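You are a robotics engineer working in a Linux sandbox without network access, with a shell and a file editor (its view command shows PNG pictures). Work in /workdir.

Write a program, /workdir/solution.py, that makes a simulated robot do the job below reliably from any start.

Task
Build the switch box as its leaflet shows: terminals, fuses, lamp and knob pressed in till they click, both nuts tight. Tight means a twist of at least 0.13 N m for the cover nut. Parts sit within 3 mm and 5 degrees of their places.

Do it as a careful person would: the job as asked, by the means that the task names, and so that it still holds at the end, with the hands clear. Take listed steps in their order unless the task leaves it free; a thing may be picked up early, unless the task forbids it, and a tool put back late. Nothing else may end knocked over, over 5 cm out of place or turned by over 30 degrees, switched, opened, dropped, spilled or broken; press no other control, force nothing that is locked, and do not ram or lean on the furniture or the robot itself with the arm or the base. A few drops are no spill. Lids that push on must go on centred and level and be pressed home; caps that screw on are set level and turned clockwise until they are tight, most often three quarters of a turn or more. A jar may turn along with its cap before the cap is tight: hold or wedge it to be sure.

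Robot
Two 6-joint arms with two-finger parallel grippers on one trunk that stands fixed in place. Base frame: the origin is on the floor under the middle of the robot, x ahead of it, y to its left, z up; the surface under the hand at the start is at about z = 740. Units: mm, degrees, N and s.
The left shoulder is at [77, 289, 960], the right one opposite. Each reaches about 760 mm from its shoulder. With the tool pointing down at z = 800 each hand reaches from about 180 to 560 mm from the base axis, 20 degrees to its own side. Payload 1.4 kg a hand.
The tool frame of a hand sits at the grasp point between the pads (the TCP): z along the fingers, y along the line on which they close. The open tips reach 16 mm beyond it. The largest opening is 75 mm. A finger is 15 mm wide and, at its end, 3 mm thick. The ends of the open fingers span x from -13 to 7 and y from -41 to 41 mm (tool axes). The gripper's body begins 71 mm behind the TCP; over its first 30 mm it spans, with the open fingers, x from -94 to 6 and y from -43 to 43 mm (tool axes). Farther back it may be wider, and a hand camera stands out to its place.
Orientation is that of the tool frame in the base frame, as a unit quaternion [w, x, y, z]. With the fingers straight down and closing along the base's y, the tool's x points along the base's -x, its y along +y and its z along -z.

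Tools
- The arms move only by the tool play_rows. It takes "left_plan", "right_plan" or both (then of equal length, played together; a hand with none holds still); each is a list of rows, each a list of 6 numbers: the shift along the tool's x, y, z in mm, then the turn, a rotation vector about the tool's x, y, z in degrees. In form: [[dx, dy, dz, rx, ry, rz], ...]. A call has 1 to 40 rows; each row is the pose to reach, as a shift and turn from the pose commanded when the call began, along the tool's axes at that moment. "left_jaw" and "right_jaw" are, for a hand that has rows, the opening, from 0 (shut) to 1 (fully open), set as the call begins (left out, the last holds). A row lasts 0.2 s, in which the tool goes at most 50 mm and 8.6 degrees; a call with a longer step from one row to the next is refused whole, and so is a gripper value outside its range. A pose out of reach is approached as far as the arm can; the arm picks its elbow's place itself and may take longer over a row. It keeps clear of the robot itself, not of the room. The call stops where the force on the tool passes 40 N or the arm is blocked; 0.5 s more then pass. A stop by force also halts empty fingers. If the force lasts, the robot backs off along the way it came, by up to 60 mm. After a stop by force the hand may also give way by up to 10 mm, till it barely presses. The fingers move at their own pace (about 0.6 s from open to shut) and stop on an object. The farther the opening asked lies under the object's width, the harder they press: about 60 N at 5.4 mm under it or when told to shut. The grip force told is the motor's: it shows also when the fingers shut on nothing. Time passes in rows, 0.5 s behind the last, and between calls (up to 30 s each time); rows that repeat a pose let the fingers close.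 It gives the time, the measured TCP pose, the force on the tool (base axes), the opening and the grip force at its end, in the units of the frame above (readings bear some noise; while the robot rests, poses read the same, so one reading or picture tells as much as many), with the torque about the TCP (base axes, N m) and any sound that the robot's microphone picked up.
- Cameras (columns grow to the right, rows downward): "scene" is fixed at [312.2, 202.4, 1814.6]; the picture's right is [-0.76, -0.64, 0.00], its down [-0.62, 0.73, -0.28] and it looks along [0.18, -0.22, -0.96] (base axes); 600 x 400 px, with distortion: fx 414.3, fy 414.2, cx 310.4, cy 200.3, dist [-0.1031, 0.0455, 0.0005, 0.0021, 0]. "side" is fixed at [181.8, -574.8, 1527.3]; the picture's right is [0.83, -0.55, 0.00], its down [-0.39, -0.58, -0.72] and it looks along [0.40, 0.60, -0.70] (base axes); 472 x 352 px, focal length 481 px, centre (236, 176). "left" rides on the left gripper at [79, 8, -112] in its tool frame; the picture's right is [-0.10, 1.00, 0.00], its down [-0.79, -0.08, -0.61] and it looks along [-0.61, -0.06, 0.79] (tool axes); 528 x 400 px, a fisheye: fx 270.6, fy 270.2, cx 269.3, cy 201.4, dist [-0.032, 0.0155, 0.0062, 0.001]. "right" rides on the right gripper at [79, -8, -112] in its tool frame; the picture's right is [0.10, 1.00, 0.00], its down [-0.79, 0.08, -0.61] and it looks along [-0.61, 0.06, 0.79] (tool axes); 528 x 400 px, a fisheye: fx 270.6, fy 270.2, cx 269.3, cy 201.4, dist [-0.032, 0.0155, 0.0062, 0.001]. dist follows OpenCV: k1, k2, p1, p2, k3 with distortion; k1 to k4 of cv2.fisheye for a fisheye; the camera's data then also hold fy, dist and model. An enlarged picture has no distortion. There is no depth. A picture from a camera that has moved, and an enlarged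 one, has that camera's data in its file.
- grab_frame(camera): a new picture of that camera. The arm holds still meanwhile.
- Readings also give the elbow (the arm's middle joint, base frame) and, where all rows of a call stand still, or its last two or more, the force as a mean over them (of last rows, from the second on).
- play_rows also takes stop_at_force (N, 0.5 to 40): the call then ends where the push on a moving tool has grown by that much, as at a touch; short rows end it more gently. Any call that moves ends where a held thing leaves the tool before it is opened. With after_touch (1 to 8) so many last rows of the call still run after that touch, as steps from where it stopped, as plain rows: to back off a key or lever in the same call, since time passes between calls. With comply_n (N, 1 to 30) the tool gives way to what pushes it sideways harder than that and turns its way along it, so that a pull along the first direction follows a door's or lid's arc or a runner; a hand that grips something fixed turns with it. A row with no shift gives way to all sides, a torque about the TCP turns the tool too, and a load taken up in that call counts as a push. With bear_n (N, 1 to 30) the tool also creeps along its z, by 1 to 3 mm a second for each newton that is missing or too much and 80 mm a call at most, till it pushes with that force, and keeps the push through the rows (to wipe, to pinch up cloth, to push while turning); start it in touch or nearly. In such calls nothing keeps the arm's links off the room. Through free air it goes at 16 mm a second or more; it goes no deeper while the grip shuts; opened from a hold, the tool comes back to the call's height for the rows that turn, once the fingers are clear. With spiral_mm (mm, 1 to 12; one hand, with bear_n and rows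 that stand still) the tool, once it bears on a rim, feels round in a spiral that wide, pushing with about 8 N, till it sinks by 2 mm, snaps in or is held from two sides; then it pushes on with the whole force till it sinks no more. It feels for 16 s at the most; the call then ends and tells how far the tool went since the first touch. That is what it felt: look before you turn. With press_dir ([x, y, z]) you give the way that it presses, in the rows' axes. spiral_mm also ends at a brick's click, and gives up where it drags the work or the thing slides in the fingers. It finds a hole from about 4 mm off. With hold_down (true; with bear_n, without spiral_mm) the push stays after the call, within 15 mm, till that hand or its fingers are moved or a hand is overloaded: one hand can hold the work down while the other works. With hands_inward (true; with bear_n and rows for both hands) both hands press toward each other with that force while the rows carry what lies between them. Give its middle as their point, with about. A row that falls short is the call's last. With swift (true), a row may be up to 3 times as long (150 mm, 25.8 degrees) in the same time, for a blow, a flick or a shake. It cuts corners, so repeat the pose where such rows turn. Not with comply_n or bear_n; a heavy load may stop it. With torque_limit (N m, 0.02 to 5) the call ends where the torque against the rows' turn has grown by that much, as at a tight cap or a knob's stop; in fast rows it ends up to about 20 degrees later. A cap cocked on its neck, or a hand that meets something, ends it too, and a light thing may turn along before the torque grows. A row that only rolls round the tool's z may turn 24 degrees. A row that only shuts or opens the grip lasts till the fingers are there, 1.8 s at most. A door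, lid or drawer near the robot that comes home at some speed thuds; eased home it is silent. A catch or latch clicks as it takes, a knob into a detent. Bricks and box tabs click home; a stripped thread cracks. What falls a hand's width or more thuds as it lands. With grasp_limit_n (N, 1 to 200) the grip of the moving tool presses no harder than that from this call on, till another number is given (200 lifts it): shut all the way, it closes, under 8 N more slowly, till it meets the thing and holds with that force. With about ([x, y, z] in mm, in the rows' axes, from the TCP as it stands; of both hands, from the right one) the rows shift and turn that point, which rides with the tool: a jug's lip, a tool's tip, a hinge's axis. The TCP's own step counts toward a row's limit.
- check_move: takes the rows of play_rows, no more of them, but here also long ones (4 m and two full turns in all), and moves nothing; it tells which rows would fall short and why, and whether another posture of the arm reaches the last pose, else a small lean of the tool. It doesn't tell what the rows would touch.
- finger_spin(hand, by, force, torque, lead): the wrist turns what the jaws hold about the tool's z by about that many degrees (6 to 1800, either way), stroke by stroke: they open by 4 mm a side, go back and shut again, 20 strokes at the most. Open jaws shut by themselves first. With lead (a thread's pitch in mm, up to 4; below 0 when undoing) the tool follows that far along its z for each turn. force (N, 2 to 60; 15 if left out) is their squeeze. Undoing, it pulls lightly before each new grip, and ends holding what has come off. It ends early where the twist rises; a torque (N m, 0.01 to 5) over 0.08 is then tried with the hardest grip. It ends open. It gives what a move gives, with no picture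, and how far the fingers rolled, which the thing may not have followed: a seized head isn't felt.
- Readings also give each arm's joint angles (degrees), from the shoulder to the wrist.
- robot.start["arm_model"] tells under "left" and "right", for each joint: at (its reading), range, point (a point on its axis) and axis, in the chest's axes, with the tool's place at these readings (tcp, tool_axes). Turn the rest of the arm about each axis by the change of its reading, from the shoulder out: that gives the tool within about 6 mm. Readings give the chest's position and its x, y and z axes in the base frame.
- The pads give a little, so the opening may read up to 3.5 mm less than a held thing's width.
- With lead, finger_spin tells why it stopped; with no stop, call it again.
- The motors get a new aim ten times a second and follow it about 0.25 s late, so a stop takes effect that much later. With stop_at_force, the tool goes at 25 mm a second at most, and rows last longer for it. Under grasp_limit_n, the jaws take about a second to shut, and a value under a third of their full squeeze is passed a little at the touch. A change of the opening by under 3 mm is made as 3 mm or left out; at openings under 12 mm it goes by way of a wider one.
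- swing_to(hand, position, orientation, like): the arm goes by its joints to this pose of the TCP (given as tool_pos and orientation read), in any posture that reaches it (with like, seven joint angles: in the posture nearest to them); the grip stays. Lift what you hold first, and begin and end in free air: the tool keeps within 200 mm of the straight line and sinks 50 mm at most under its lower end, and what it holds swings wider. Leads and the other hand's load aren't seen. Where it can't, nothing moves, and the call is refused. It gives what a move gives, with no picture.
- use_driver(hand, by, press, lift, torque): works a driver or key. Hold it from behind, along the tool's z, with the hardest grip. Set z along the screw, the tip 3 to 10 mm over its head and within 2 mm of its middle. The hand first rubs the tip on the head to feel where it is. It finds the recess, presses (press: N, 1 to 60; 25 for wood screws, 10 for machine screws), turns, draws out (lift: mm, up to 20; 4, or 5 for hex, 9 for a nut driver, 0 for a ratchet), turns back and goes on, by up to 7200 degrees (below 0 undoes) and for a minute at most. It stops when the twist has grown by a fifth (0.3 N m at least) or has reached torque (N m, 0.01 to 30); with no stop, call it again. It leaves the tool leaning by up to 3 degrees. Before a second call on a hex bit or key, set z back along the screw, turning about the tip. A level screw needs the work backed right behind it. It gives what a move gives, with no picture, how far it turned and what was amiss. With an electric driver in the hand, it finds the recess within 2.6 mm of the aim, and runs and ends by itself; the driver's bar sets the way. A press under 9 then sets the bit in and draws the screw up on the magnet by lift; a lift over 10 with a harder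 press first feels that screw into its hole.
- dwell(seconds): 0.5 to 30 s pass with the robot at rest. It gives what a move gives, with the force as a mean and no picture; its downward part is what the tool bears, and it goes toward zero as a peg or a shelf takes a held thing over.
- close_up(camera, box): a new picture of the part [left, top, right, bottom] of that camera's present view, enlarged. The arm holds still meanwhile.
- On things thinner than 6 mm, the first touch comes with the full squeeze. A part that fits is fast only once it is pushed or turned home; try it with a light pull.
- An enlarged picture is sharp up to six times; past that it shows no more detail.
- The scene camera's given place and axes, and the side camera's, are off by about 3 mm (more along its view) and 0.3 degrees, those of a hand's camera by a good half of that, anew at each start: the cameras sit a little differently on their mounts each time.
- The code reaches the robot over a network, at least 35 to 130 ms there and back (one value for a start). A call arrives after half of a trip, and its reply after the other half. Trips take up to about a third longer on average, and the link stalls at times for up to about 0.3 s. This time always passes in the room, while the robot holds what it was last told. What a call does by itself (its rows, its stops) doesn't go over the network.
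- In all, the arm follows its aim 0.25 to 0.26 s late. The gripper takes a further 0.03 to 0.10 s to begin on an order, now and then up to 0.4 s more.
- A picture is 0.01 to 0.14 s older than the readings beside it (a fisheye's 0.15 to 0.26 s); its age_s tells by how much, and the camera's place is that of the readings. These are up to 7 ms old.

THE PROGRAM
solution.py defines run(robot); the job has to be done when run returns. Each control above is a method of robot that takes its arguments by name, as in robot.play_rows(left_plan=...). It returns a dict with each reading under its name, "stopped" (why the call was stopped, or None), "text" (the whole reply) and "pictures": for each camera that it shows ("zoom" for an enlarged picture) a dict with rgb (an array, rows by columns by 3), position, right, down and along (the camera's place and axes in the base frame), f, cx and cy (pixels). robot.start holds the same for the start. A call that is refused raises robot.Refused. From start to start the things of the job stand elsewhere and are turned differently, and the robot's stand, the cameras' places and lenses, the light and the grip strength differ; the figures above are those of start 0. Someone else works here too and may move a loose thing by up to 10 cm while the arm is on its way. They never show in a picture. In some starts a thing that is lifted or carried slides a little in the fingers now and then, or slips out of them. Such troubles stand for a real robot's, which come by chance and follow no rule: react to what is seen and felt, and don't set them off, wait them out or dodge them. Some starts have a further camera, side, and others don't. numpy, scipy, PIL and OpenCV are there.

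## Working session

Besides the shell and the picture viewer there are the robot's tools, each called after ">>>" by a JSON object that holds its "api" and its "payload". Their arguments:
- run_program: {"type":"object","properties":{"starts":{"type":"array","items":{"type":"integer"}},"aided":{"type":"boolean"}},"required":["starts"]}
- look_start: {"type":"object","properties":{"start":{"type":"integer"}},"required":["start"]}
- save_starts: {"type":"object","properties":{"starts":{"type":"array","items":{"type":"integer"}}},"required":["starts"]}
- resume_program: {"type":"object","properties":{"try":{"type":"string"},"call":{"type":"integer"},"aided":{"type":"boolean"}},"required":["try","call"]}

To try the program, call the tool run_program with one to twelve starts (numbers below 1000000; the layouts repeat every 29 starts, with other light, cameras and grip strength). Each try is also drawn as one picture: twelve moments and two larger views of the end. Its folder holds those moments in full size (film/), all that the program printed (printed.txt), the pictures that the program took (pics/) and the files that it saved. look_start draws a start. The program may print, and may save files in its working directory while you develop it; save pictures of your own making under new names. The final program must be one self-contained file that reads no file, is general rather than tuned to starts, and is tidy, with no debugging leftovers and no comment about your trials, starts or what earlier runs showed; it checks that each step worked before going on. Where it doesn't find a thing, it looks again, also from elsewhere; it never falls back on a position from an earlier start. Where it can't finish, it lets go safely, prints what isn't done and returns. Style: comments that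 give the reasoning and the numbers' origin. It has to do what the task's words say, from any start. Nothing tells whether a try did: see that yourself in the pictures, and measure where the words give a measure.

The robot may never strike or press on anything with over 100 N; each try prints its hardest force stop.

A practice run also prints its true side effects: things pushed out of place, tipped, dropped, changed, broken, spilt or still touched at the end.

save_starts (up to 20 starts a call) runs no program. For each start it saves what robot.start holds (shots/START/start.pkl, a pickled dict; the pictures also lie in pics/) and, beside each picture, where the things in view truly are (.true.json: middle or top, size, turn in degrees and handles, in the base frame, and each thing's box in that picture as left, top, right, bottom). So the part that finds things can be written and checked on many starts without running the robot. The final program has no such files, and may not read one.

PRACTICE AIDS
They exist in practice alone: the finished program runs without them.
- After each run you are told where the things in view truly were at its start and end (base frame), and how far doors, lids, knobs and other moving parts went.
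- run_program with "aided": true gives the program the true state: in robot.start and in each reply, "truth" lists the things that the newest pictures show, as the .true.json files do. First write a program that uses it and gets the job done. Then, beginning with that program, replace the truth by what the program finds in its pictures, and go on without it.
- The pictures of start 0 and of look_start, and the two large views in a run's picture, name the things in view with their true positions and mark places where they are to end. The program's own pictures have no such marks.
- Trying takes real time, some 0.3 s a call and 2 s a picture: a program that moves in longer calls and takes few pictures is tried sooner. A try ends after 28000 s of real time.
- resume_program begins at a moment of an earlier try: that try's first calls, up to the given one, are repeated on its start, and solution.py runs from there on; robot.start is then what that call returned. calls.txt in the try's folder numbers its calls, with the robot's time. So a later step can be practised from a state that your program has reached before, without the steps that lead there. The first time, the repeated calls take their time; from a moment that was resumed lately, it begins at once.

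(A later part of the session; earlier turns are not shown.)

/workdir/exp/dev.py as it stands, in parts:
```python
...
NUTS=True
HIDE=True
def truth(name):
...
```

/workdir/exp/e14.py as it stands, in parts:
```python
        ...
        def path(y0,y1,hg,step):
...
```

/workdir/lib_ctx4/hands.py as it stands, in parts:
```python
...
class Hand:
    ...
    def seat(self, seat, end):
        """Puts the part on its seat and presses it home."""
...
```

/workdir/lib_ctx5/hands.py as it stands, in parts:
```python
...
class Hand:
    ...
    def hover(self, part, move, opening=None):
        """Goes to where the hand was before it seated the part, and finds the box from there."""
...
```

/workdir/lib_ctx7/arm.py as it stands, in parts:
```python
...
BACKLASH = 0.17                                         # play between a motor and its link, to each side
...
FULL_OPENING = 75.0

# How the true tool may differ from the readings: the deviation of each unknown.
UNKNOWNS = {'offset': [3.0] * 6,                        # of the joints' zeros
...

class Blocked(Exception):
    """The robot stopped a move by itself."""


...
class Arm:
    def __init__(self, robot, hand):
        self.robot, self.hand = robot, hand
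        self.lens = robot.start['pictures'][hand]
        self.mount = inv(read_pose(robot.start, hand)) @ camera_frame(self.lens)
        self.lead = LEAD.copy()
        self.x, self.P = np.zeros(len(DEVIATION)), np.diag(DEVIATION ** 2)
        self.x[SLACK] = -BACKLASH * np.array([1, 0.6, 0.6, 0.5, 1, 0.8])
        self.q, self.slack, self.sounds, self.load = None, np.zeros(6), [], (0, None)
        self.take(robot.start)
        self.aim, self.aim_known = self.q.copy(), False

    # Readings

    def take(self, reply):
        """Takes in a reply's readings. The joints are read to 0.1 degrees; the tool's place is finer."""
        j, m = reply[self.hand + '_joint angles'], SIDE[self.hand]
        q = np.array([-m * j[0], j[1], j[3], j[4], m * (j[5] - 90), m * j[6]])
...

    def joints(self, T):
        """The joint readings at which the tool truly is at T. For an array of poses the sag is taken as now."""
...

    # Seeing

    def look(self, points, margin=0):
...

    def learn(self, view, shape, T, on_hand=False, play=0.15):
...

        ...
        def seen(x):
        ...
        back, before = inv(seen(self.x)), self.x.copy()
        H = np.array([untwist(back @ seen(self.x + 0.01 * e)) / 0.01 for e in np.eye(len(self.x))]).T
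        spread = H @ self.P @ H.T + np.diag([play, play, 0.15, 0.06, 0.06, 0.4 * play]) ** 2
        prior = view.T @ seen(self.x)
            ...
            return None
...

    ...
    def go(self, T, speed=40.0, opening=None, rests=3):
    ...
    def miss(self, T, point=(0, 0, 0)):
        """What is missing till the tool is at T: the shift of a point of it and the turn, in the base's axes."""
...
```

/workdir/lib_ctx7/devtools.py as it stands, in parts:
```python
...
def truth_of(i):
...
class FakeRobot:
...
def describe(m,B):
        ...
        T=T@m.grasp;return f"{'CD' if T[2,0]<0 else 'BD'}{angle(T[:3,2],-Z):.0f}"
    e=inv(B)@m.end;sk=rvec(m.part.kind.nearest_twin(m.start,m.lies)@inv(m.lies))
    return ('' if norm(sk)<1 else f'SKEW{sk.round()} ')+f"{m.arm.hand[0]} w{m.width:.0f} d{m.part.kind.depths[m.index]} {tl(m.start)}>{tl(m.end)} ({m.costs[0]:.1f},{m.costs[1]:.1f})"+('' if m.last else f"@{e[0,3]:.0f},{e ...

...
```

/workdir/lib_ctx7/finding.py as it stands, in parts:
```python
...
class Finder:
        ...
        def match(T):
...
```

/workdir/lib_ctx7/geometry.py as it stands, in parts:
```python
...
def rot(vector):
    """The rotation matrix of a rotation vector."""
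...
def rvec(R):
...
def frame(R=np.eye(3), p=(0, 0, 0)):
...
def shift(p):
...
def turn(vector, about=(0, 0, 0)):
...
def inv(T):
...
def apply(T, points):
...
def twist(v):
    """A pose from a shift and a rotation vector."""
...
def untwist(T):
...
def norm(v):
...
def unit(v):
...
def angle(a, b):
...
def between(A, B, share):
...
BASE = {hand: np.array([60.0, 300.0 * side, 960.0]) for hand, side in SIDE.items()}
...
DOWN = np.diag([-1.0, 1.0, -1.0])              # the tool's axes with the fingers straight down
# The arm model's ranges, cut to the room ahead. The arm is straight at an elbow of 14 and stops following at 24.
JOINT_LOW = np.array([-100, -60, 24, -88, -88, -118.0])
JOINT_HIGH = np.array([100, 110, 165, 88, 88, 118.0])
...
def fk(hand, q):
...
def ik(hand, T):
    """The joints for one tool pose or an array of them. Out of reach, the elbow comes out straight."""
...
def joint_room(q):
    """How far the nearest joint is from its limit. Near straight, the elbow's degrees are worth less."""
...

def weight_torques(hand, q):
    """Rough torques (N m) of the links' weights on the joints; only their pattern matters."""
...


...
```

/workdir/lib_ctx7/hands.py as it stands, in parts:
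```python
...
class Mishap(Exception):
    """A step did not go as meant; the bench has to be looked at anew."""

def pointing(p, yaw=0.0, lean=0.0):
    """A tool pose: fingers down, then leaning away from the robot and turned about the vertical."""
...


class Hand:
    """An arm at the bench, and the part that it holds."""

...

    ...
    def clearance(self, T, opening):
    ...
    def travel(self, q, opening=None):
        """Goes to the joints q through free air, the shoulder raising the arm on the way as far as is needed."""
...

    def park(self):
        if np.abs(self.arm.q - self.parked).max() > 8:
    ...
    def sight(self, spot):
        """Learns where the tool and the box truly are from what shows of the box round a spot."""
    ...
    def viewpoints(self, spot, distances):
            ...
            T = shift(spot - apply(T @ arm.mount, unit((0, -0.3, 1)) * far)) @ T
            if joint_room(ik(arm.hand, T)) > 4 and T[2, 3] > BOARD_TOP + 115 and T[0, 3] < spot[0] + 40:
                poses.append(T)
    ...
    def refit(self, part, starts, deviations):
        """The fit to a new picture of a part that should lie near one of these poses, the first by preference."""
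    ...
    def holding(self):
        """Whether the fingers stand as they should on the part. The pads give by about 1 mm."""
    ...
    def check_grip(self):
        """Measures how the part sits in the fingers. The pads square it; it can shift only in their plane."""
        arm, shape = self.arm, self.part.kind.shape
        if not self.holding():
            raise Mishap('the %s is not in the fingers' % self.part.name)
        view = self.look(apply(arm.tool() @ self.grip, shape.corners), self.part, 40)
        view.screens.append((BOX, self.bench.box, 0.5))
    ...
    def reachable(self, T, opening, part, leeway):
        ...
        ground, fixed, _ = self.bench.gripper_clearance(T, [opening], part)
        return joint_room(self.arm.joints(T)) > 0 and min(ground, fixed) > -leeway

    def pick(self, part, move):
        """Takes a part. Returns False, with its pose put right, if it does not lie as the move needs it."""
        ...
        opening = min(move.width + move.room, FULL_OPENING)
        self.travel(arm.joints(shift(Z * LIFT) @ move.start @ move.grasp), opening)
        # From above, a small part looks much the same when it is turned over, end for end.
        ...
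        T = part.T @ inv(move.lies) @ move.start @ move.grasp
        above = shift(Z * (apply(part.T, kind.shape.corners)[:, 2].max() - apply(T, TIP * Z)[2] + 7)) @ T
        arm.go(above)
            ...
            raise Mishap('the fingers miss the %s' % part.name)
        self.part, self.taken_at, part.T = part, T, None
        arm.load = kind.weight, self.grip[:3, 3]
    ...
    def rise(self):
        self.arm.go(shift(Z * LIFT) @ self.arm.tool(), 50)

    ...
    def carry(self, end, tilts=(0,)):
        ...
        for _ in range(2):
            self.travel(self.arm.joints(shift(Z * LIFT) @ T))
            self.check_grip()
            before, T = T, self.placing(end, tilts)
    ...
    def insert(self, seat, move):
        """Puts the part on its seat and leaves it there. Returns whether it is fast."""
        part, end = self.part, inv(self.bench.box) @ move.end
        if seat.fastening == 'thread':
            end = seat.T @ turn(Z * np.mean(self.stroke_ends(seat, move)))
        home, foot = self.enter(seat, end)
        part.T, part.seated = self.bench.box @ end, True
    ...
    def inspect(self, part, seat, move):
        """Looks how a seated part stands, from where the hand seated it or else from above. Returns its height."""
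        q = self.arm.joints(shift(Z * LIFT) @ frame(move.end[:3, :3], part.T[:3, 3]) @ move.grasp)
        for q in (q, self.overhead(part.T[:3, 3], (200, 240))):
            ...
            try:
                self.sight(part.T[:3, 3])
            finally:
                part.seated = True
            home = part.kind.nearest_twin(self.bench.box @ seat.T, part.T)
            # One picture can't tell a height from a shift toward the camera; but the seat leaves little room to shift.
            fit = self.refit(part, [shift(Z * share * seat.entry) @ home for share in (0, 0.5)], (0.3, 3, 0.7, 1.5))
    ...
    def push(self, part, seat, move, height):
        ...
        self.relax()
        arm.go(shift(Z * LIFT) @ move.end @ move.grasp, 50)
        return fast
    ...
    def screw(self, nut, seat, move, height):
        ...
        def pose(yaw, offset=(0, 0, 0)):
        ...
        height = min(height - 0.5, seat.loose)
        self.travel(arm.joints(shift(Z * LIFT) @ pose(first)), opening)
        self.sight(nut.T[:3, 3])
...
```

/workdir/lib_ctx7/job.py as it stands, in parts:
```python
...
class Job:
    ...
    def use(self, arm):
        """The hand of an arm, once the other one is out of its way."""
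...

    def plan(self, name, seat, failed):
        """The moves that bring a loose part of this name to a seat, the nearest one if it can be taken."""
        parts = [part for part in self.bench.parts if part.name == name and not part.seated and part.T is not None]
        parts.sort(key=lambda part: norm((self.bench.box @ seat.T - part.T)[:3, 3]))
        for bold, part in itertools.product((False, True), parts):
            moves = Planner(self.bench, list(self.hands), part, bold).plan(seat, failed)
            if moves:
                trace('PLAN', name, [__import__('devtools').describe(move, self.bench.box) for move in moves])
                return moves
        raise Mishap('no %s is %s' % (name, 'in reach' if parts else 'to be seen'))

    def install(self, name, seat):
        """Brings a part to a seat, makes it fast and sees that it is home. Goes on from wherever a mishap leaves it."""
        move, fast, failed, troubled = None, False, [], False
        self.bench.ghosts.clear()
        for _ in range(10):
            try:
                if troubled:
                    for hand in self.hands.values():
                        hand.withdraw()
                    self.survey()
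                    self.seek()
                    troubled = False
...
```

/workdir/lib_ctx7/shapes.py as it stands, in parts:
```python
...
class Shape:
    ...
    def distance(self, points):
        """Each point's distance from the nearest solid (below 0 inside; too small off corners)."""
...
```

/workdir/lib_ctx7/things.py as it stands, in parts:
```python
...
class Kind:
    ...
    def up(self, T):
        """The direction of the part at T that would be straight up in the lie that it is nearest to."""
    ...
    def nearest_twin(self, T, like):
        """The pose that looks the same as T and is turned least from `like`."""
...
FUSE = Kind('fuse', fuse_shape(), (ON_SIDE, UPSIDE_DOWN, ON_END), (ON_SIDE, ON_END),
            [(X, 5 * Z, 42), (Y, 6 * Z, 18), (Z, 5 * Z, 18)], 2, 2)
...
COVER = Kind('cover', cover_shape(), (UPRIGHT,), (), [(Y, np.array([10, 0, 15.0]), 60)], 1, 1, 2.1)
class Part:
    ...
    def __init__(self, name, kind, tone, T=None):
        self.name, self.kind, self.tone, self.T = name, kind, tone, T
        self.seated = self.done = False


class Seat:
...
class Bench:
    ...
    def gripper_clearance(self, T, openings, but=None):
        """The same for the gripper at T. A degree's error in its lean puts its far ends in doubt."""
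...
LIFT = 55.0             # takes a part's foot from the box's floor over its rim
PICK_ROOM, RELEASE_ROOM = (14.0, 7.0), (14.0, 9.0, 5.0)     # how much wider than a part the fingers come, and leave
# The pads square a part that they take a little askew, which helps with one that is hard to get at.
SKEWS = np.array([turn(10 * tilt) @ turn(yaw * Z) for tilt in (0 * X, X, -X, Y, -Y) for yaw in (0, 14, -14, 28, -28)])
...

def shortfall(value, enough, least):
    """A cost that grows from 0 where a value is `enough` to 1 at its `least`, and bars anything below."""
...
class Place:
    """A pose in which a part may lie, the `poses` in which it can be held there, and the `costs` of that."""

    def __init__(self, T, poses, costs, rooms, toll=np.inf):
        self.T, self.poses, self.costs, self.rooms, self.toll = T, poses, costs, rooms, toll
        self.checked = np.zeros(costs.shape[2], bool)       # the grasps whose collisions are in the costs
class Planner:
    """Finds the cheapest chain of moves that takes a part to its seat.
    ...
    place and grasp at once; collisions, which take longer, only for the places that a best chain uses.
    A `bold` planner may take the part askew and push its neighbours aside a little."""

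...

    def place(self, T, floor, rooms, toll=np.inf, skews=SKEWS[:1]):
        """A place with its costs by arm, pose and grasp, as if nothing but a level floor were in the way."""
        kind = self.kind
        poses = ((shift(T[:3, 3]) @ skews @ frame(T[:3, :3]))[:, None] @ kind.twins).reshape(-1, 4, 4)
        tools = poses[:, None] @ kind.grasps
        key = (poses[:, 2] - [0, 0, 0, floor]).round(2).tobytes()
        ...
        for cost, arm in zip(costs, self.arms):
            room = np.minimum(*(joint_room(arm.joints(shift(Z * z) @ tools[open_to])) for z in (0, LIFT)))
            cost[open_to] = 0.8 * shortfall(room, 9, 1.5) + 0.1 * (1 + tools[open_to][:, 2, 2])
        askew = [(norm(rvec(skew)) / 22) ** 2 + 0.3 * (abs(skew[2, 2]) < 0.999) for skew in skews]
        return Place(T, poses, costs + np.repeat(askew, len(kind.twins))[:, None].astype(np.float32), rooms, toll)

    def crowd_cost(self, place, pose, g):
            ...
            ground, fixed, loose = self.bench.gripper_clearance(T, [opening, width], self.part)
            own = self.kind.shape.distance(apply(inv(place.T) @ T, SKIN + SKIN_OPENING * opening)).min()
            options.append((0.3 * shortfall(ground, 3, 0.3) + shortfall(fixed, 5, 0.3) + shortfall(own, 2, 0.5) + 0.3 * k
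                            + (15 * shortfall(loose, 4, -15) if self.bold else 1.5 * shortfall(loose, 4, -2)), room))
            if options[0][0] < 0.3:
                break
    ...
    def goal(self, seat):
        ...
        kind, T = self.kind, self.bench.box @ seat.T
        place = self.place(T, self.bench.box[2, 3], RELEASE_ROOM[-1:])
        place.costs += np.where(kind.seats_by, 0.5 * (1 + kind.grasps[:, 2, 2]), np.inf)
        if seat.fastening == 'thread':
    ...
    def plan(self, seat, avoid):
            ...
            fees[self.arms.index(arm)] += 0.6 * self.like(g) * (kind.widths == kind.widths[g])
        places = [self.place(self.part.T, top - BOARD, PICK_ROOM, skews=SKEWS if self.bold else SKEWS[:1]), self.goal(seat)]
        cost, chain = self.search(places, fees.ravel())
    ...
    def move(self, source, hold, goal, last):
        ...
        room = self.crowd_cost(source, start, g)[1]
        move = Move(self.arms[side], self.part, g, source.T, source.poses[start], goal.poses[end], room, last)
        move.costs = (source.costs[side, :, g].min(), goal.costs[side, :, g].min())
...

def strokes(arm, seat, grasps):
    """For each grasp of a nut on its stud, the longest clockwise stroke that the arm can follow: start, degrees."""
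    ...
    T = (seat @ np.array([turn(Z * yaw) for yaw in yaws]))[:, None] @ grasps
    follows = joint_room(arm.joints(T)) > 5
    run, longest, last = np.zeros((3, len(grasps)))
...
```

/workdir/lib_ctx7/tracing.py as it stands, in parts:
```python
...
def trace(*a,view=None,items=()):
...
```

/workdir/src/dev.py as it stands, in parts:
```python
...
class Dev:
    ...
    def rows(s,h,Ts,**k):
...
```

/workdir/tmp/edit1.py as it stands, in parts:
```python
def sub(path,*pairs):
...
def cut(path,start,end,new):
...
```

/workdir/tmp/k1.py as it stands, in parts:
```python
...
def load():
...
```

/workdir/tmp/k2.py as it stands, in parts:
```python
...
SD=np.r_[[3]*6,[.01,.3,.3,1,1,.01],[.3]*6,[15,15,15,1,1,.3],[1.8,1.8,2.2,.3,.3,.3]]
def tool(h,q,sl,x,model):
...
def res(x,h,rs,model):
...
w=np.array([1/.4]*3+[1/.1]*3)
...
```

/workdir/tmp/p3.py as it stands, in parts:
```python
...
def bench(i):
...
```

```bash
cd /workdir && cat > tmp/k4.py <<'E'
import sys;sys.path.insert(0,'/workdir/lib')
from devtools import *
import re
# physical elbow (nominal IK of the pose as seen) against the read elbow, in run 027
b=[t for t in truth_of(38) if t['name']=='switch box'][0]['centre']
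arms={h:Arm(FakeRobot(38),h) for h in SIDE}
q={};rows=[]
for l in open('/workdir/runs/027_start38/trace.txt'):
    m=re.match(r'\[(\d+) .*?\]\s+play (\w) (\d+) \[(.*?)\] \[(.*?)\] \[(.*?)\]',l)
    if m: q[m[2]]=np.array(m[4].split(),float),np.array(m[6].split(),float)
    m=re.match(r'\[(\d+) .*?\] learn (\w+) (\d+) (\d+) (\S+) (\S+) \[(.*?)\].*#(\d+)',l)
    if m and m[2][0] in q and float(m[5])>.5 and int(m[1])>20:
        d=pickle.load(open(f'/workdir/runs/027_start38/dbg/{int(m[8]):03d}.pkl','rb'))
        if d['items'][0][0]!='BOX': continue
        h=m[2];C=shift([b[0],b[1],752])@inv(d['items'][0][1])@d['T'];T=C@inv(arms[h].mount);qq,f=q[h[0]]
        R=T[:3,:3];w=T[:3,3]-R@TCP-BASE[h];az=np.arctan2(w[1],w[0]);RR=R@DOWN;out=np.cos(az)*RR[0]+np.sin(az)*RR[1];p=np.arctan2(out[2],RR[2,2])
        reach=np.hypot(norm(w[:2])-20+74*np.sin(p),w[2]+74*np.cos(p));full=264+norm(FOREARM)
        rr=np.sqrt(264**2+norm(FOREARM)**2+2*264*norm(FOREARM)*np.cos(np.radians(qq[2]-13.8)))
        rows.append((qq[2],h[0],int(m[1]),full-rr,full-reach,ik(h,T)[2],f))
for r in sorted(rows,key=lambda r:r[0])[:40:2]: print(*[f'{v:.1f}' if isinstance(v,float) else v for v in r])
E
python3 tmp/k4.py
```

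```text
37.1 l 28 10.7 9.2 35.4 [-2.6  1.5  0. ]
39.7 l 26 13.1 11.1 37.6 [-4.   5.5 -1.7]
45.6 l 638 19.7 15.7 42.1 [ 3.  -2.8 -0.7]
51.7 l 130 28.0 26.9 50.9 [ 4.9 -2.3 -1.5]
52.6 l 622 29.3 26.1 50.4 [-6.2  5.8 -3.4]
53.8 l 624 31.1 26.4 50.6 [-0.6  0.  -0.9]
55.5 l 385 33.8 32.1 54.4 [-0.3 -0.2 -1.6]
58.0 r 524 37.8 29.8 52.9 [-0.3  0.5 -2.2]
58.5 l 122 38.7 37.8 57.9 [-1.8  0.6  1.8]
59.8 r 526 41.1 33.4 55.2 [ 7.5  3.  -0.4]
60.2 r 538 41.8 33.8 55.4 [ 1.5  0.9 -1.2]
60.8 l 345 42.8 41.7 60.1 [-0.5 -0.2  1. ]
62.8 l 561 46.5 42.7 60.7 [-6.   3.  -0.2]
67.1 l 563 54.7 51.3 65.3 [-1.8  0.9  0.4]
67.6 r 79 55.9 42.1 60.4 [-1.3 -0.3 -2.1]
75.8 r 430 73.6 59.1 69.1 [ 1.  -0.1 -2. ]
79.0 l 30 81.2 80.8 78.8 [ 5.6 -2.4  0.8]
79.8 r 419 83.4 66.9 72.7 [-1.2  0.3  0. ]
88.1 l 24 104.7 104.2 87.9 [-4.2  2.6 -0.6]
113.1 r 611 181.9 176.8 111.6 [ 0.   0.3 -3.1]
```

```bash
cd /workdir && cat > tmp/k5.py <<'E'
import sys;sys.argv=sys.argv[:1]
from k2 import *
def reserve(h,T):
    R=T[:3,:3];w=T[:3,3]-R@TCP-BASE[h];az=np.arctan2(w[1],w[0]);RR=R@DOWN;out=np.cos(az)*RR[0]+np.sin(az)*RR[1];p=np.arctan2(out[2],RR[2,2])
    return 264+norm(FOREARM)-np.hypot(norm(w[:2])-20+74*np.sin(p),w[2]+74*np.cos(p))
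for name,h,rs in load():
    good=[r for r in rs if r['q'][2]>50]
    x=least_squares(lambda x:np.r_[(res(x,h,good,'A')*w).ravel(),x/SD],np.zeros(30),x_scale=SD).x
    print(name,h,x[18:24].round(1),x[:6].round(1))
    for r in sorted(rs,key=lambda r:r['q'][2])[:5]:
        T=tool(h,r['q'],r['slack'],x,'A');S=r['true']@inv(r['mount']@twist(x[24:]))
        print('   elbow %.1f read reserve %.1f model %.1f seen %.1f'%(r['q'][2],reserve(h,fk(h,r['q'])),reserve(h,T),reserve(h,S)),res(x,h,[r],'A')[0].round(1))
E
cd tmp && python3 k5.py; tail -30 ../runs/028_start38/trace.txt | cut -c1-200 | head -30
```

```text
029_start0 left q0 [-32.  17.  87.  76.  -0.  31.] elbow range 39.0 154.0
029_start0 right q0 [ 30.  14.  86.  80.   0. -29.] elbow range 29.0 140.0
029_start38 left q0 [-46.  21.  81.  78.   0.  46.] elbow range 36.0 151.0
029_start38 right q0 [ 3.  9. 95. 75.  1. -2.] elbow range 41.0 144.0
029_start0 left [ 4.9 -4.7 -3.5 -0.1 -1.5 -0. ] [-1.1  0.5 -0.1  1.1  3.6 -1.7]
   elbow 39.0 read reserve 12.5 model 7.1 seen 7.9 [-0.2  0.1  0.1 -0.  -0.1 -0. ]
   elbow 41.2 read reserve 14.7 model 11.6 seen 11.9 [ 0.2 -0.2 -0.3 -0.1  0.   0. ]
   elbow 41.3 read reserve 14.8 model 10.4 seen 11.2 [ 0.4  0.5  0.2  0.  -0.1 -0.1]
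   elbow 42.5 read reserve 16.1 model 12.4 seen 13.3 [ 0.1  0.2 -0.2 -0.  -0.1  0. ]
   elbow 44.3 read reserve 18.2 model 12.7 seen 13.3 [-0.6  0.7 -0.3 -0.1  0.1  0.1]
029_start0 right [ 5.6 -3.  -0.5  0.  -1.2 -0. ] [-0.8  0.7 -0.   1.   3.1  0.3]
   elbow 29.4 read reserve 4.8 model 1.3 seen 1.6 [-0.3 -0.6 -0.5 -0.1  0.  -0. ]
   elbow 31.0 read reserve 5.8 model 5.4 seen 5.6 [ 0.1 -0.8 -0.3 -0.1 -0.  -0. ]
   elbow 31.0 read reserve 5.9 model 1.2 seen 2.5 [-1.3 -0.1 -0.2  0.   0.   0. ]
   elbow 34.2 read reserve 8.2 model 5.3 seen 5.2 [-0.8 -0.6 -0.8 -0.1  0.2 -0. ]
   elbow 34.9 read reserve 8.8 model 6.0 seen 7.5 [-0.2 -0.2 -0.2  0.  -0.2 -0.1]
029_start38 left [ 4.   0.2 -0.7  0.2 -1.2  0. ] [ 0.4  0.5  0.1  0.5 -1.4 -1.1]
   elbow 36.0 read reserve 9.7 model 6.8 seen 7.8 [-0.3  0.5 -0.7 -0.  -0.1 -0.1]
   elbow 36.4 read reserve 10.1 model 8.0 seen 8.2 [-0.2 -0.1  0.1 -0.1  0.  -0. ]
   elbow 38.1 read reserve 11.6 model 9.6 seen 10.5 [-0.1 -0.1 -0.1 -0.2 -0.  -0.1]
   elbow 42.7 read reserve 16.4 model 14.1 seen 15.7 [ 0.4 -0.1  0.2 -0.1 -0.3  0. ]
   elbow 43.0 read reserve 16.7 model 14.3 seen 14.4 [ 0.2  0.2  0.3 -0.  -0.   0. ]
029_start38 right [17.8 -0.4 -2.8 -0.2 -0.5  0. ] [ 0.  -0.1  0.   4.1 -0.5 -1.8]
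   elbow 40.9 read reserve 14.4 model 2.1 seen 5.0 [ 0.3 -0.9 -0.9  0.1 -0.4 -0.1]
   elbow 41.5 read reserve 15.1 model -0.2 seen 4.0 [-3.4 -1.3 -1.2 -0.1 -0.1 -0. ]
   elbow 42.3 read reserve 15.9 model 4.5 seen 6.2 [-1.7 -0.9 -0.6  0.1  0.1 -0.1]
   elbow 44.0 read reserve 17.9 model 14.6 seen 14.3 [ 0.9  0.4 -0.2 -0.1 -0.1  0. ]
   elbow 53.9 read reserve 31.3 model 20.1 seen 19.7 [-0.4 -0.8 -0.1 -0.1  0.1  0. ]
[86 121s]     play r 6 [22.97 64.78 32.39 48.4   0.09  0.  ] [ 0.05  1.17 -1.16  0.53  0.58 -0.  ] [-6.7 -2.7 -1.4] 30.40  
[86 121s]   lead [  nan  1.17 -1.16  0.53   nan   nan] 0 
[88 124s]     play r 6 [22.95 68.27 25.87 51.69 -0.09 -0.  ] [ 0.07  0.41  0.31 -0.51 -0.55  0.  ] [-8.6 -3.1 -0.9] 30.40  
[88 124s]   lead [  nan  0.41  0.31 -0.51   nan   nan] 0 
[90 126s]     play r 5 [22.97 69.28 26.79 52.4   0.09  0.  ] [ 0.06  1.05 -3.61  0.13  0.58 -0.  ] [-5.6 -2.2 -1.7] 30.40  
[90 126s]   lead [nan nan nan nan nan nan] 0 
[92 129s]     play r 6 [22.99 64.67 31.98 48.39 -0.1   0.  ] [ 0.04 -1.5   0.75 -0.57 -0.53 -0.  ] [7.5 3.9 0.8] 30.40  
[92 129s]   lead [  nan -1.5   0.75 -0.57   nan   nan] 0 
[94 132s]     play r 8 [22.9  58.17 43.48 42.69  0.3  -0.  ] [ 0.12 -1.6   1.25 -0.27  0.36 -0.  ] [ 1.8  0.7 -1. ] 30.40  
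[94 132s]   lead [  nan -1.6   1.25 -0.27   nan   nan] 0 
[96 137s]     play r 31 [-49.98 -15.9   97.98  80.09   0.02   0.49] [-0.3  -0.58  0.81  0.47 -0.62 -0.5 ] [ 3.  -1.8  1.1] 30.40  
[96 137s]   lead [-0.3  -0.58  0.81  0.47   nan   nan] 0 
[97 141s]     play l 27 [-29.44  49.71  58.52  60.82  -0.61  -0.7 ] [-0.87  0.73  0.59 -0.77  0.06  0.21] [-6.8  3.4 -0.7] 30.10  
[97 141s]   lead [-0.87  0.73  0.59 -0.77   nan   nan] 0 
[99 144s]     play l 7 [-29.52  55.61  47.48  66.47   0.69  -0.4 ] [-0.85  0.27  1.63 -0.54 -0.09  0.89] [-7.3  3.9 -1.7] 30.10  
[99 144s]   lead [  nan  0.27  1.63 -0.54   nan   nan] 0 
[101 146s]     play l 5 [-29.52  59.22  41.    69.39   0.29  -0.4 ] [-0.85 -0.04  2.11 -0.76 -0.88  0.89] [-7.2  4.6 -2. ] 30.10  
[101 146s]   lead [  nan -0.04  2.11 -0.76   nan   nan] 0 
[103 149s]     play l 5 [-29.54  62.78  34.19  71.99   0.29  -0.4 ] [-0.84 -0.3   2.92 -0.66 -0.88  0.89] [-3.9  2.4  0.5] 30.10  
[103 149s]   lead [  nan -0.3   2.92 -0.66   nan   nan] 0 
[105 151s]     play l 5 [-29.51  66.78  26.81  75.83   0.1   -0.4 ] [-0.86 -1.    4.3  -1.8  -0.68  0.89] [-7.4  3.7  0. ] 30.10  
[105 151s]   lead [ nan -1.   4.3 -1.8  nan  nan] 0 
[107 153s]     play l 5 [-29.56  71.28  19.82  78.25   0.11  -0.4 ] [-0.81 -2.75  7.79 -3.36 -0.7   0.9 ] [-1.6  0.4  0.4] 30.10  
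[107 153s]   lead [  nan -2.75  7.79 -3.36   nan   nan] 0 
[109 156s]     play l 6 [-29.55  72.12  16.82  79.62   0.09  -0.4 ] [-0.83 -4.58  7.79 -3.37 -0.64  0.89] [-0.1  1.  -0.6] 30.10  
[109 156s]   lead [ nan  nan 7.79  nan  nan  nan] 0 
[113 160s]     play l 9 [-29.53  67.12  27.1   75.39   0.09  -0.4 ] [-0.81 -3.98  5.51 -2.75 -0.68  0.89] [ 5.9 -2.1 -0.4] 30.10  
[113 160s]   lead [  nan -3.98  5.51 -2.75   nan   nan] 0 
[115 163s]     play l 9 [-29.59  59.37  41.1   68.82   0.2   -0.4 ] [-0.75 -2.83  3.51 -1.58 -0.78  0.9 ] [ 5.9 -3.3  0.8] 30.10  
[115 163s]   lead [  nan -2.83  3.51 -1.58   nan   nan] 0 
```

```bash
cd /workdir && cat > tmp/e8.py <<'E'
from edit1 import *
A='/workdir/lib/arm.py';G='/workdir/lib/geometry.py';T='/workdir/lib/things.py';H='/workdir/lib/hands.py'
sub(G,"""The arm is straight at an elbow of 14 and stops following at 24.
JOINT_LOW = np.array([-100, -60, 24, -88, -88, -118.0])""","""The arm is straight at an elbow of 14 and stops following at 27.
JOINT_LOW = np.array([-100, -60, 27, -88, -88, -118.0])""")
cut(A,"# How the true tool may differ","class Blocked",'''# How the true tool differs from the readings: each unknown's usual value and its deviation, as measured on the arms.
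UNKNOWNS = {'offset': ([0] * 6, [3.0] * 6),             # of the joints' zeros
            'sag': ([0, 0.04, 0.06, 0.33, 0.88, 0], [0.01, 0.05, 0.06, 0.15, 0.25, 0.01]),      # for each N m of weight
            'slack': ([-0.2, -0.1, -0.04, -0.04, -0.1, -0.07], [0.08, 0.06, 0.06, 0.06, 0.1, 0.1]),
            'stand': ([0, 0, 0, 0, -1, 0], [20, 20, 20, 0.3, 0.5, 0.15]),       # against the box as first seen
            'local': ([0] * 6, [0.5, 0.5, 0.5, 0.1, 0.1, 0.1]),                 # what is left; it fades as the arm moves
            'mount': ([0] * 6, [1.8, 1.8, 3, 0.25, 0.2, 0.2])}                  # of the camera on the gripper
OFFSET, SAG, SLACK, STAND, LOCAL, MOUNT = (slice(6 * i, 6 * i + 6) for i in range(6))
USUAL, DEVIATION = np.hstack([np.array(pair, float) for pair in UNKNOWNS.values()])


''')
sub(A,"""        self.x, self.P = np.zeros(len(DEVIATION)), np.diag(DEVIATION ** 2)
        self.x[SLACK] = -BACKLASH * np.array([1, 0.6, 0.6, 0.5, 1, 0.8])
""","""        self.x, self.P = USUAL.copy(), np.diag(DEVIATION ** 2)
""",
"""        self.aim, self.aim_known = self.q.copy(), False

    # Readings""","""        self.aim, self.aim_known = self.q.copy(), False
        # The errors add up so that, in the first posture, the fingertips are within some 5 mm of where they are read.
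        H = self.slopes(lambda x: self.tool(x=x)[:3, 3])
        gain = self.P @ H.T @ np.linalg.inv(H @ self.P @ H.T + 5 ** 2 * np.eye(3))
        self.x, self.P = self.x + gain @ (fk(hand, self.q) - self.tool())[:3, 3], self.P - gain @ H @ self.P

    # Readings""",
"""    # Seeing
""","""    def slopes(self, function):
        \"\"\"How a function of the unknowns changes with each of them.\"\"\"
        here = function(self.x)
        return np.array([(function(self.x + 0.01 * e) - here) / 0.01 for e in np.eye(len(self.x))]).T

    def room(self, T):
        \"\"\"The joints' room at the tool poses T. The elbow may truly be straighter than it reads.\"\"\"
        return np.minimum(joint_room(self.joints(T)), joint_room(ik(self.hand, T) * [0, 0, 1, 0, 0, 0]))

    def lifted(self, T, height):
        \"\"\"The pose so high over T, leaning outward by as much as it takes to keep the joints' room.\"\"\"
        axis = unit(np.cross(T[:3, 3] - BASE[self.hand], Z))
        poses = shift(Z * height) @ np.array([turn(axis * lean, T[:3, 3]) for lean in np.linspace(0, height / 8, 8)]) @ T
        return poses[np.minimum(self.room(poses), min(self.room(T), 8)).argmax()]

    # Seeing
""",
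"""        H = np.array([untwist(back @ seen(self.x + 0.01 * e)) / 0.01 for e in np.eye(len(self.x))]).T
""","""        H = self.slopes(lambda x: untwist(back @ seen(x)))
""")
sub(T,"""    def place(self, T, floor, rooms, toll=np.inf, skews=SKEWS[:1]):""","""    def place(self, T, floor, rooms, toll=np.inf, skews=SKEWS[:1], rise=0.0):""",
"""            room = np.minimum(*(joint_room(arm.joints(shift(Z * z) @ tools[open_to])) for z in (0, LIFT)))
""","""            room = arm.room(shift(Z * rise) @ tools[open_to])
""",
"RELEASE_ROOM[-1:])\n","RELEASE_ROOM[-1:], rise=seat.entry)\n",
"""        if seat.fastening == 'thread':
            place.costs += [[shortfall(strokes(arm, T, kind.grasps)[1], 200, 60)] for arm in self.arms]
""","""        for cost, arm in zip(place.costs, self.arms) if seat.fastening == 'thread' else ():
            start, span = strokes(arm, T, kind.grasps)
            middles = shift(Z * seat.entry) @ T @ np.array([turn(Z * yaw) for yaw in start - span / 2]) @ kind.grasps
            cost += shortfall(span, 200, 60) + shortfall(arm.room(middles), 9, 1.5)
""",
"follows = joint_room(arm.joints(T)) > 5","follows = arm.room(T) > 4")
sub(H,"if joint_room(ik(arm.hand, T)) > 4 and","if joint_room(ik(arm.hand, T)) > 7 and",
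"return joint_room(self.arm.joints(T)) > 0 and","return self.arm.room(T) > 0 and",
"""    def park(self):""","""    def hover(self, T, opening=None):
        self.travel(self.arm.joints(self.arm.lifted(T, LIFT)), opening)

    def park(self):""",
"self.travel(arm.joints(shift(Z * LIFT) @ move.start @ move.grasp), opening)","self.hover(move.start @ move.grasp, opening)",
"above = shift(Z * (apply(part.T, kind.shape.corners)[:, 2].max() - apply(T, TIP * Z)[2] + 7)) @ T","above = arm.lifted(T, apply(part.T, kind.shape.corners)[:, 2].max() - apply(T, TIP * Z)[2] + 7)",
"self.arm.go(shift(Z * LIFT) @ self.arm.tool(), 50)","self.arm.go(self.arm.lifted(self.arm.tool(), LIFT), 50)",
"""            self.travel(self.arm.joints(shift(Z * LIFT) @ T))
            self.check_grip()""","""            self.hover(T)
            self.check_grip()""",
"""        self.travel(self.arm.joints(shift(Z * LIFT) @ T))
        self.arm.go(T, 30)""","""        self.hover(T)
        self.arm.go(T, 30)""",
"q = self.arm.joints(shift(Z * LIFT) @ frame(move.end[:3, :3], part.T[:3, 3]) @ move.grasp)","q = self.arm.joints(self.arm.lifted(frame(move.end[:3, :3], part.T[:3, 3]) @ move.grasp, LIFT))",
"""            try:
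                self.sight(part.T[:3, 3])
            finally:""","""            try:
                self.sight(part.T[:3, 3])
            except Mishap:
                continue
            finally:""",
"arm.go(shift(Z * LIFT) @ move.end @ move.grasp, 50)","arm.go(arm.lifted(move.end @ move.grasp, LIFT), 50)",
"self.travel(arm.joints(shift(Z * LIFT) @ pose(first)), opening)","self.hover(pose(first), opening)",
"            if not self.holding():\n                raise\n","            if 'torque' not in str(stop) or not self.holding():\n                raise\n")
E
cd tmp && python3 e8.py && sed -i 's/^HIDE=True/HIDE=False/' ../exp/dev.py && cp ../exp/dev.py ../solution.py && (python3 p2.py 7 9 13 > p2a.txt & python3 p2.py 16 27 0 > p2b.txt; wait; cat p2a.txt p2b.txt)
```

```text
7 moves 19 22s 
   cable gr 4.1s SKEW[-0.  0. 14.] r w13 d1.5 CD35>CD35 (1.2,0.1)
9 moves 19 20s 
   grey ter 7.6s SKEW[  0. -10.   0.] r w40 d1.5 CD10>BD0 (1.8,0.0)@-90,-230,7 | r w40 d1.5 BD35>CD55 (0.0,0.0)@-130,270,14 | l w40 d7.0 CD40>CD40 (0.0,0.9)
13 moves 19 25s
16 moves 17 28s 
   grey ter 9.1s SKEW[  1. -10. -14.] r w22 d1.5 CD27>CD30 (1.0,0.1)@-130,-211,7 | r w40 d1.5 BD35>CD55 (0.0,0.0)@-130,-131,14 | l w40 d4.0 CD10>CD10 (0.0,0.5) 
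   fuse car 0.8s r w42 d1.5 CD40>CD40 (0.9,0.0)@-130,-211,9 | r w42 d1.5 BD35>CD55 (0.0,0.8)
27 moves 20 21s 
   grey ter 3.4s SKEW[ 2. 10. 28.] r w40 d1.5 CD40>BD40 (2.5,0.0)@-130,-69,14 | l w40 d1.5 CD25>CD25 (0.0,0.4) 
   fuse car 2.3s r w18 d1.5 CD30>CD30 (1.5,0.2)@-70,-169,9 | r w42 d1.5 CD50>BD40 (0.0,0.1)@35,-234,16 | r w18 d1.5 CD30>CD30 (0.0,0.3)
0 moves 17 13s
```

```bash
cd /workdir/tmp && cat > p4.py <<'E'
from p3 import *
for i,name,xy in [(7,'cable grommet',(610,-25)),(9,'grey terminal',(615,-375)),(13,'grey terminal',(626,-273)),(16,'grey terminal',(648,-219)),(27,'grey terminal',(645,-81))]:
    j=bench(i);b=j.bench;p=min([p for p in b.parts if p.name==name],key=lambda p:norm(p.T[:2,3]-xy))
    print(i,name,p.T[:3,3],'rel',(inv(b.board)@p.T)[:3,3],'axes',p.T[:3,0],p.T[:3,1],p.T[:3,2])
    k=p.kind;T=(p.T@k.twins)[:,None]@k.grasps
    for arm in j.hands:
        r=arm.room(T);ok=np.argwhere((r>-2)&(T[...,2,2]<-.2))
        res=[(min(b.gripper_clearance(T[t,g],[k.widths[g]+7],p)[:2]),np.array(b.gripper_clearance(T[t,g],[k.widths[g]+7],p)),k.widths[g],k.depths[g],angle(T[t,g,:3,2],-Z),'CD' if T[t,g,2,0]<0 else 'BD',r[t,g],arm.joints(T[t,g])) for t,g in ok]
        for x in sorted(res,key=lambda x:-min(x[0],x[6]-1.2))[:2]: print('      ',arm.hand,*[np.round(v,1) if not isinstance(v,str) else v for v in x[1:]])
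E
python3 p4.py; ls scenes | head -5
```

```text
7 cable grommet [614.13 -22.48 764.6 ] rel [89.74  4.6  12.59] axes [-0.96  0.27  0.  ] [-0.27 -0.96 -0.  ] [ 0. -0.  1.]
       left [ 9.2 -2.  25. ] 13 4.0 40.0 CD 5.2 [-32.4  71.3  44.4  25.2  10.5  13.5]
       left [11.1 -2.1 25. ] 13 1.5 40.0 CD 5.6 [-32.4  70.5  45.5  24.9  10.5  13.6]
       right [ 4.9 -1.9 25. ] 28 4.0 50.0 CD 6.5 [18.3 71.1 49.1 26.1 40.1 43.7]
       right [ 6.5 -2.  25. ] 28 1.5 50.0 CD 6.7 [18.1 70.5 49.7 26.1 40.2 43.9]
9 grey terminal [ 614.76 -379.08  747.  ] rel [  94.23 -345.86   -5.01] axes [-1.   -0.03 -0.  ] [-0.  0.  1.] [-0.03  1.   -0.  ]
       right [-5.  18.6 11.1] 22 1.5 20.0 CD 5.6 [-8.2 69.4 46.1 44.7  3.3  9.5]
       right [-5.  18.6 11.1] 22 1.5 20.0 CD 5.6 [-8.2 69.4 46.1 44.7  3.3  9.5]
13 grey terminal [ 623.68 -273.04  753.62] rel [ 105.47 -344.1     1.62] axes [0.17 0.92 0.36] [-0.02 -0.36  0.93] [ 0.98 -0.17 -0.05]
       right [ 0.8 25.  -5.4] 40 1.5 26.8 CD 4.7 [ -3.9  71.5  43.1  44.8  17.7 -13.2]
       right [ 0.5 25.  -5.7] 40 1.5 26.8 CD 3.3 [ -3.9  73.8  38.5  47.1  17.7 -13.2]
16 grey terminal [ 649.17 -219.03  754.13] rel [ 128.83 -340.58    2.12] axes [ 0.6  -0.74 -0.3 ] [-0.   -0.38  0.93] [-0.8  -0.56 -0.23]
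       right [  0.3  25.  -11.7] 40 1.5 42.2 CD 2.4 [-1.1 76.9 35.6 43.4 36.  26.1]
       right [  0.   25.  -18.1] 40 1.5 46.7 CD 7.3 [-1.9 70.2 51.5 29.  38.5 23.6]
27 grey terminal [643.8  -81.31 759.  ] rel [ 124.5  -151.96    7.02] axes [-0.65 -0.76 -0.  ] [-0.  0.  1.] [-0.76  0.65 -0.  ]
       left [-0.7 -7.1 15.2] 40 4.0 50.0 CD 3.0 [-31.8  78.9  37.6  13.4  -7.2  -5.4]
       left [-0.7 -7.1 15.2] 40 4.0 50.0 CD 1.1 [-31.8  81.8  31.6  16.4  -7.2  -5.3]
       right [-20.8  -7.3   6.7] 40 1.5 65.0 CD 1.2 [ 33.9  83.7  31.1  35.7 -60.7 -57.3]
       right [-20.8  -7.3   5.8] 40 1.5 65.0 CD 1.4 [ 34.4  83.3  31.8  36.1 -60.9 -58.2]
0.pkl
1.pkl
10.pkl
11.pkl
12.pkl
```

```bash
cd /workdir && cat > tmp/e9.py <<'E'
from edit1 import *
T='/workdir/lib/things.py';H='/workdir/lib/hands.py';J='/workdir/lib/job.py';G='/workdir/lib/geometry.py'
cut(T,"# The pads square a part that they take","def shortfall",'''SHOVE_OPENING = 12.0    # no part passes between the fingers


class Move:
    """A part is taken at `start` and put at `end`.

    The tool is at `grasp` in the part's frame, and its fingers come `room` mm wider than the part."""

    def __init__(self, arm, part, index, start, end, room, last):
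        self.arm, self.part, self.index, self.start, self.end = arm, part, index, start, end
        self.grasp, self.width, self.room, self.last = part.kind.grasps[index], part.kind.widths[index], room, last
        self.nested = part.kind is FUSE and end[2, 2] > 0.9 and not last


''')
sub(T,'''    """A pose in which a part may lie, the `poses` in which it can be held there, and the `costs` of that."""

    def __init__(self, T, poses, costs, rooms, toll=np.inf):
        self.T, self.poses, self.costs, self.rooms, self.toll = T, poses, costs, rooms, toll''','''    """A place where a part may lie: the `poses` that look alike there, and the `costs` of holding it in them."""

    def __init__(self, poses, costs, rooms, toll):
        self.poses, self.costs, self.rooms, self.toll = poses, costs, rooms, toll''',
"A `bold` planner may take the part askew and push its neighbours aside a little.","A `bold` planner lets the fingers graze the box and push the part's neighbours aside a little.",
"toll=np.inf, skews=SKEWS[:1], rise=0.0","toll=np.inf, rise=0.0",
"""        kind = self.kind
        poses = ((shift(T[:3, 3]) @ skews @ frame(T[:3, :3]))[:, None] @ kind.twins).reshape(-1, 4, 4)
""","""        kind, poses = self.kind, T @ self.kind.twins
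""",
"""        askew = [(norm(rvec(skew)) / 22) ** 2 + 0.3 * (abs(skew[2, 2]) < 0.999) for skew in skews]
        return Place(T, poses, costs + np.repeat(askew, len(kind.twins))[:, None].astype(np.float32), rooms, toll)
""","""        return Place(poses, costs, rooms, toll)
""",
"""            own = self.kind.shape.distance(apply(inv(place.T) @ T, SKIN + SKIN_OPENING * opening)).min()
            options.append((0.3 * shortfall(ground, 3, 0.3) + shortfall(fixed, 5, 0.3) + shortfall(own, 2, 0.5) + 0.3 * k
                            + (15 * shortfall(loose, 4, -15) if self.bold else 1.5 * shortfall(loose, 4, -2)), room))
""","""            near = (3 * shortfall(fixed, 5, -3) + 15 * shortfall(loose, 4, -15) if self.bold
                    else shortfall(fixed, 5, 0.3) + 1.5 * shortfall(loose, 4, -2))
            options.append((0.3 * shortfall(ground, 3, 0.3) + near + 0.3 * k, room))
""",
"PICK_ROOM, skews=SKEWS if self.bold else SKEWS[:1])","PICK_ROOM)",
"g, source.T, source.poses[start]","g, source.poses[start]",
'''def strokes(arm, seat, grasps):''','''def best_shove(bench, arms, part):
    """How to shove a part that is hard to get at into the open and toward the robot.

    Returns the arm and the tool's first and last pose, or None."""
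    shape, middle = part.kind.shape, part.T[:3, 3]
    skin, fingers = apply(part.T, shape.skin), SKIN + SKIN_OPENING * SHOVE_OPENING
    least = np.minimum(bench.clearance(skin, part), 4) - 1.5
    ways = []
    for way in (rot(Z * heading) @ X for heading in range(0, 360, 15)):
        for length in range(10, 91, 10):
            gaps = bench.clearance(skin + way * length, part)
            # The part has to slide on as it lies, and not tumble off the board.
            if (gaps < least).any() or gaps[0] > least[0] + 3:
                break
            nearer = max(norm(middle - BASE[arm.hand]) - norm(middle + way * length - BASE[arm.hand]) for arm in arms)
            ways += [(min(nearer, 55) + min(gaps[1:]) + 0.1 * length, length, way)] if length >= 30 else []
    for _, length, way in sorted(ways, key=lambda option: -option[0])[:60]:
        options = []
        for arm, lean, yaw in itertools.product(arms, (15, 30, 38, 45), range(-90, 91, 30)):
            out = np.degrees(np.arctan2(*(middle - BASE[arm.hand])[1::-1]))
            R = pointing((0, 0, 0), out, lean) @ turn(Z * yaw)
            low = apply(R, fingers)[:, 2].min()
            T = shift(np.r_[middle[:2], max(skin[:, 2].min() + 4, middle[2] - 4) - low] - apply(R, TIP * Z) * [1, 1, 0]) @ R
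            for back in range(16, 61, 4) if arm.room(T) > 1.5 else ():
                start, end = shift(-way * back) @ T, shift(way * (length - back + 8)) @ T
                if shape.distance(apply(inv(part.T) @ start, fingers)).min() > 5:
                    gaps = np.min([bench.gripper_clearance(between(start, end, share), [SHOVE_OPENING], part)
                                   for share in np.linspace(0, 1, 5)], axis=0)
                    # Fingers that go abreast keep the part from turning aside.
                    options.append((shortfall(min(arm.room(start), arm.room(end)), 9, 1.5) + shortfall(min(gaps), 5, 0.5)
                                    + abs(R[:3, 1] @ way), arm, start, end))
                    break
        best = min(options, key=lambda option: option[0], default=[np.inf])
        if best[0] < np.inf:
            return best[1:]
    return None


def strokes(arm, seat, grasps):''')
sub(T,"        self.seated = self.done = False\n","        self.seated = self.done = False\n        self.misses = self.shoves = 0       # how often the fingers have missed it since they last moved it, and shoved it\n")
s=open(H).read();a=s.index('def pointing');b=s.index('class Hand');p=s[a:b];open(H,'w').write(s[:a]+s[b:])
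sub(G,"def weight_torques",p+"def weight_torques")
cut(H,"    def pick(self, part, move):","        above = arm.lifted",'''    def approach(self, part, tool, opening):
        """Hovers over a tool pose and looks at the part again. Returns that pose put right, or None if it is far off."""
        kind, lies = part.kind, part.T
        self.hover(tool, opening)
        # From above, a small part looks much the same when it is turned over, end for end.
        flipped = [] if kind is COVER else [lies @ turn(180 * X)]
        fit = self.refit(part, [lies] + flipped, (4, 1.5, 0.7 if angle(kind.up(lies), Z) < 1 else 4, 6))
        if fit.found < 0.42:
            self.bench.ghosts.append((kind, lies[:3, 3]))
            raise Mishap('the %s is not where it was' % part.name)
        part.T = kind.nearest_twin(fit.T, lies)
        change = untwist(inv(lies) @ part.T)
        return part.T @ inv(lies) @ tool if norm(change[:3]) < 9 and norm(change[3:]) < 12 else None

    def shove(self, part, start, end):
        """Pushes a part along with the fingertips."""
        T = self.approach(part, start, SHOVE_OPENING)
        if T is not None:
            aside = shift((T - start)[:3, 3] * [1, 1, 0])
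            part.misses, part.shoves = 0, part.shoves + 1
            self.arm.go(aside @ start, 30)
            self.arm.go(aside @ end, 30)
            trace('shoved', self.arm.miss(aside @ end), self.arm.force)
            self.rise()

    def pick(self, part, move):
        """Takes a part. Returns False, with its pose put right, if it does not lie as the move needs it."""
        arm, kind = self.arm, part.kind
        opening = min(move.width + move.room, FULL_OPENING)
        T = self.approach(part, move.start @ move.grasp, opening)
        if T is None:
            return False
        part.misses += 1
''')
sub(H,"self.part, self.taken_at, part.T = part, T, None","self.part, self.taken_at, part.T, part.misses = part, T, None, 0")
cut(J,"    def plan(self, name, seat, failed):","    def install",'''    def plan(self, name, seat, failed):
        """The moves that bring a loose part of this name to a seat, the nearest one if it can be taken.

        Where none can be taken with room to spare, one is shoved into the open first."""
        bench, arms = self.bench, list(self.hands)
        parts = [part for part in bench.parts if part.name == name and not part.seated and part.T is not None]
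        parts.sort(key=lambda part: norm((bench.box @ seat.T - part.T)[:3, 3]))
        for bold in (False, True):
            for part in parts:
                moves = (bold or part.misses < 2) and Planner(bench, arms, part, bold).plan(seat, failed)
                if moves:
                    trace('PLAN', name, [__import__('devtools').describe(move, bench.box) for move in moves])
                    return moves
            for part in parts:
                shove = not bold and part.kind is not COVER and part.shoves < 3 and best_shove(bench, arms, part)
                if shove:
                    trace('PLAN shove', name, shove[0].hand, shove[1][:3, 3], shove[2][:3, 3], shove[1][:3, 2], shove[1][:3, 1])
                    self.use(shove[0]).shove(part, *shove[1:])
                    raise Mishap('the %s had to be shoved into the open' % name)
        raise Mishap('no %s is %s' % (name, 'in reach' if parts else 'to be seen'))

''')
sub(J,"for _ in range(10):","for _ in range(12):")
sub('/workdir/lib/devtools.py',";sk=rvec(m.part.kind.nearest_twin(m.start,m.lies)@inv(m.lies))","","('' if norm(sk)<1 else f'SKEW{sk.round()} ')+","")
E
cd tmp && python3 e9.py && cat > p5.py <<'E'
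from p3 import *
for i,name,xy in [(7,'cable grommet',(610,-25)),(9,'grey terminal',(615,-375)),(13,'grey terminal',(626,-273)),(16,'grey terminal',(648,-219)),(27,'grey terminal',(645,-81))]:
    j=bench(i);b=j.bench;p=min([p for p in b.parts if p.name==name],key=lambda p:norm(p.T[:2,3]-xy));t=time.time()
    s=best_shove(b,list(j.hands),p)
    print(i,name,p.T[:3,3],f'{time.time()-t:.1f}s',s and (s[0].hand,apply(s[1],TIP*Z),apply(s[2],TIP*Z),s[1][:3,2],s[1][:3,1],s[0].room(s[1]),b.gripper_clearance(s[1],[12],p)))
    seat=[st for q,st in j.steps if q.name==name][0]
    for bold in (False,True):
        m=Planner(b,list(j.hands),p,bold).plan(seat,[]);print('     ',bold,m and [describe(x,b.box) for x in m])
E
python3 p5.py
```

```text
7 cable grommet [614.13 -22.48 764.6 ] 7.8s ('left', array([614.13,   1.52, 766.84]), array([614.13, -46.48, 766.84]), array([ 0.53, -0.31, -0.79]), array([ 0.1 ,  0.95, -0.31]), np.float64(8.2200248587433), [np.float64(8.473230123440178), np.float64(0.7193597841199093), 25.0])
      False None
      True ['l w13 d1.5 CD40>CD40 (2.4,0.1)']
9 grey terminal [ 614.76 -379.08  747.  ] 0.2s ('right', array([ 658.76, -379.08,  748.  ]), array([ 560.76, -379.08,  748.  ]), array([ 0.61, -0.09, -0.79]), array([0.14, 0.99, 0.  ]), np.float64(12.058398288743808), [np.float64(3.0796249259169195), 25.0, np.float64(17.159306419482245)])
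      False None
      True None
13 grey terminal [ 623.68 -273.04  753.62] 0.2s ('right', array([ 671.68, -273.04,  753.62]), array([ 573.68, -273.04,  753.62]), array([ 0.61,  0.03, -0.79]), array([-0.05,  1.  ,  0.  ]), np.float64(10.742149754256452), [np.float64(4.12992760916226), 25.0, np.float64(10.569789294700017)])
      False None
      True ['r w40 d1.5 CD30>CD25 (4.1,0.0)@-130,30,7', 'l w40 d1.5 BD35>CD55 (0.0,0.0)@-130,290,14', 'l w40 d10.0 CD15>CD15 (0.0,0.0)']
16 grey terminal [ 649.17 -219.03  754.13] 0.2s ('right', array([ 693.17, -219.03,  754.72]), array([ 625.17, -219.03,  754.72]), array([ 0.7 ,  0.1 , -0.71]), array([-0.14,  0.99,  0.  ]), np.float64(10.970708264638695), [np.float64(2.585271519348383), 25.0, np.float64(2.047168048405931)])
      False None
      True ['r w40 d1.5 CD42>CD25 (11.5,0.0)@-130,-71,7', 'r w40 d1.5 BD35>CD55 (0.0,0.0)@-130,-71,14', 'l w40 d10.0 CD10>CD10 (0.0,0.0)']
27 grey terminal [643.8  -81.31 759.  ] 0.2s ('right', array([ 653.12, -116.09,  762.36]), array([630.34, -31.08, 762.36]), array([ 0.66,  0.25, -0.71]), array([0.66, 0.25, 0.71]), np.float64(16.692523385018628), [np.float64(3.9019443988002855), np.float64(18.491034946389338), np.float64(7.215077763538536)])
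      False None
      True None
```

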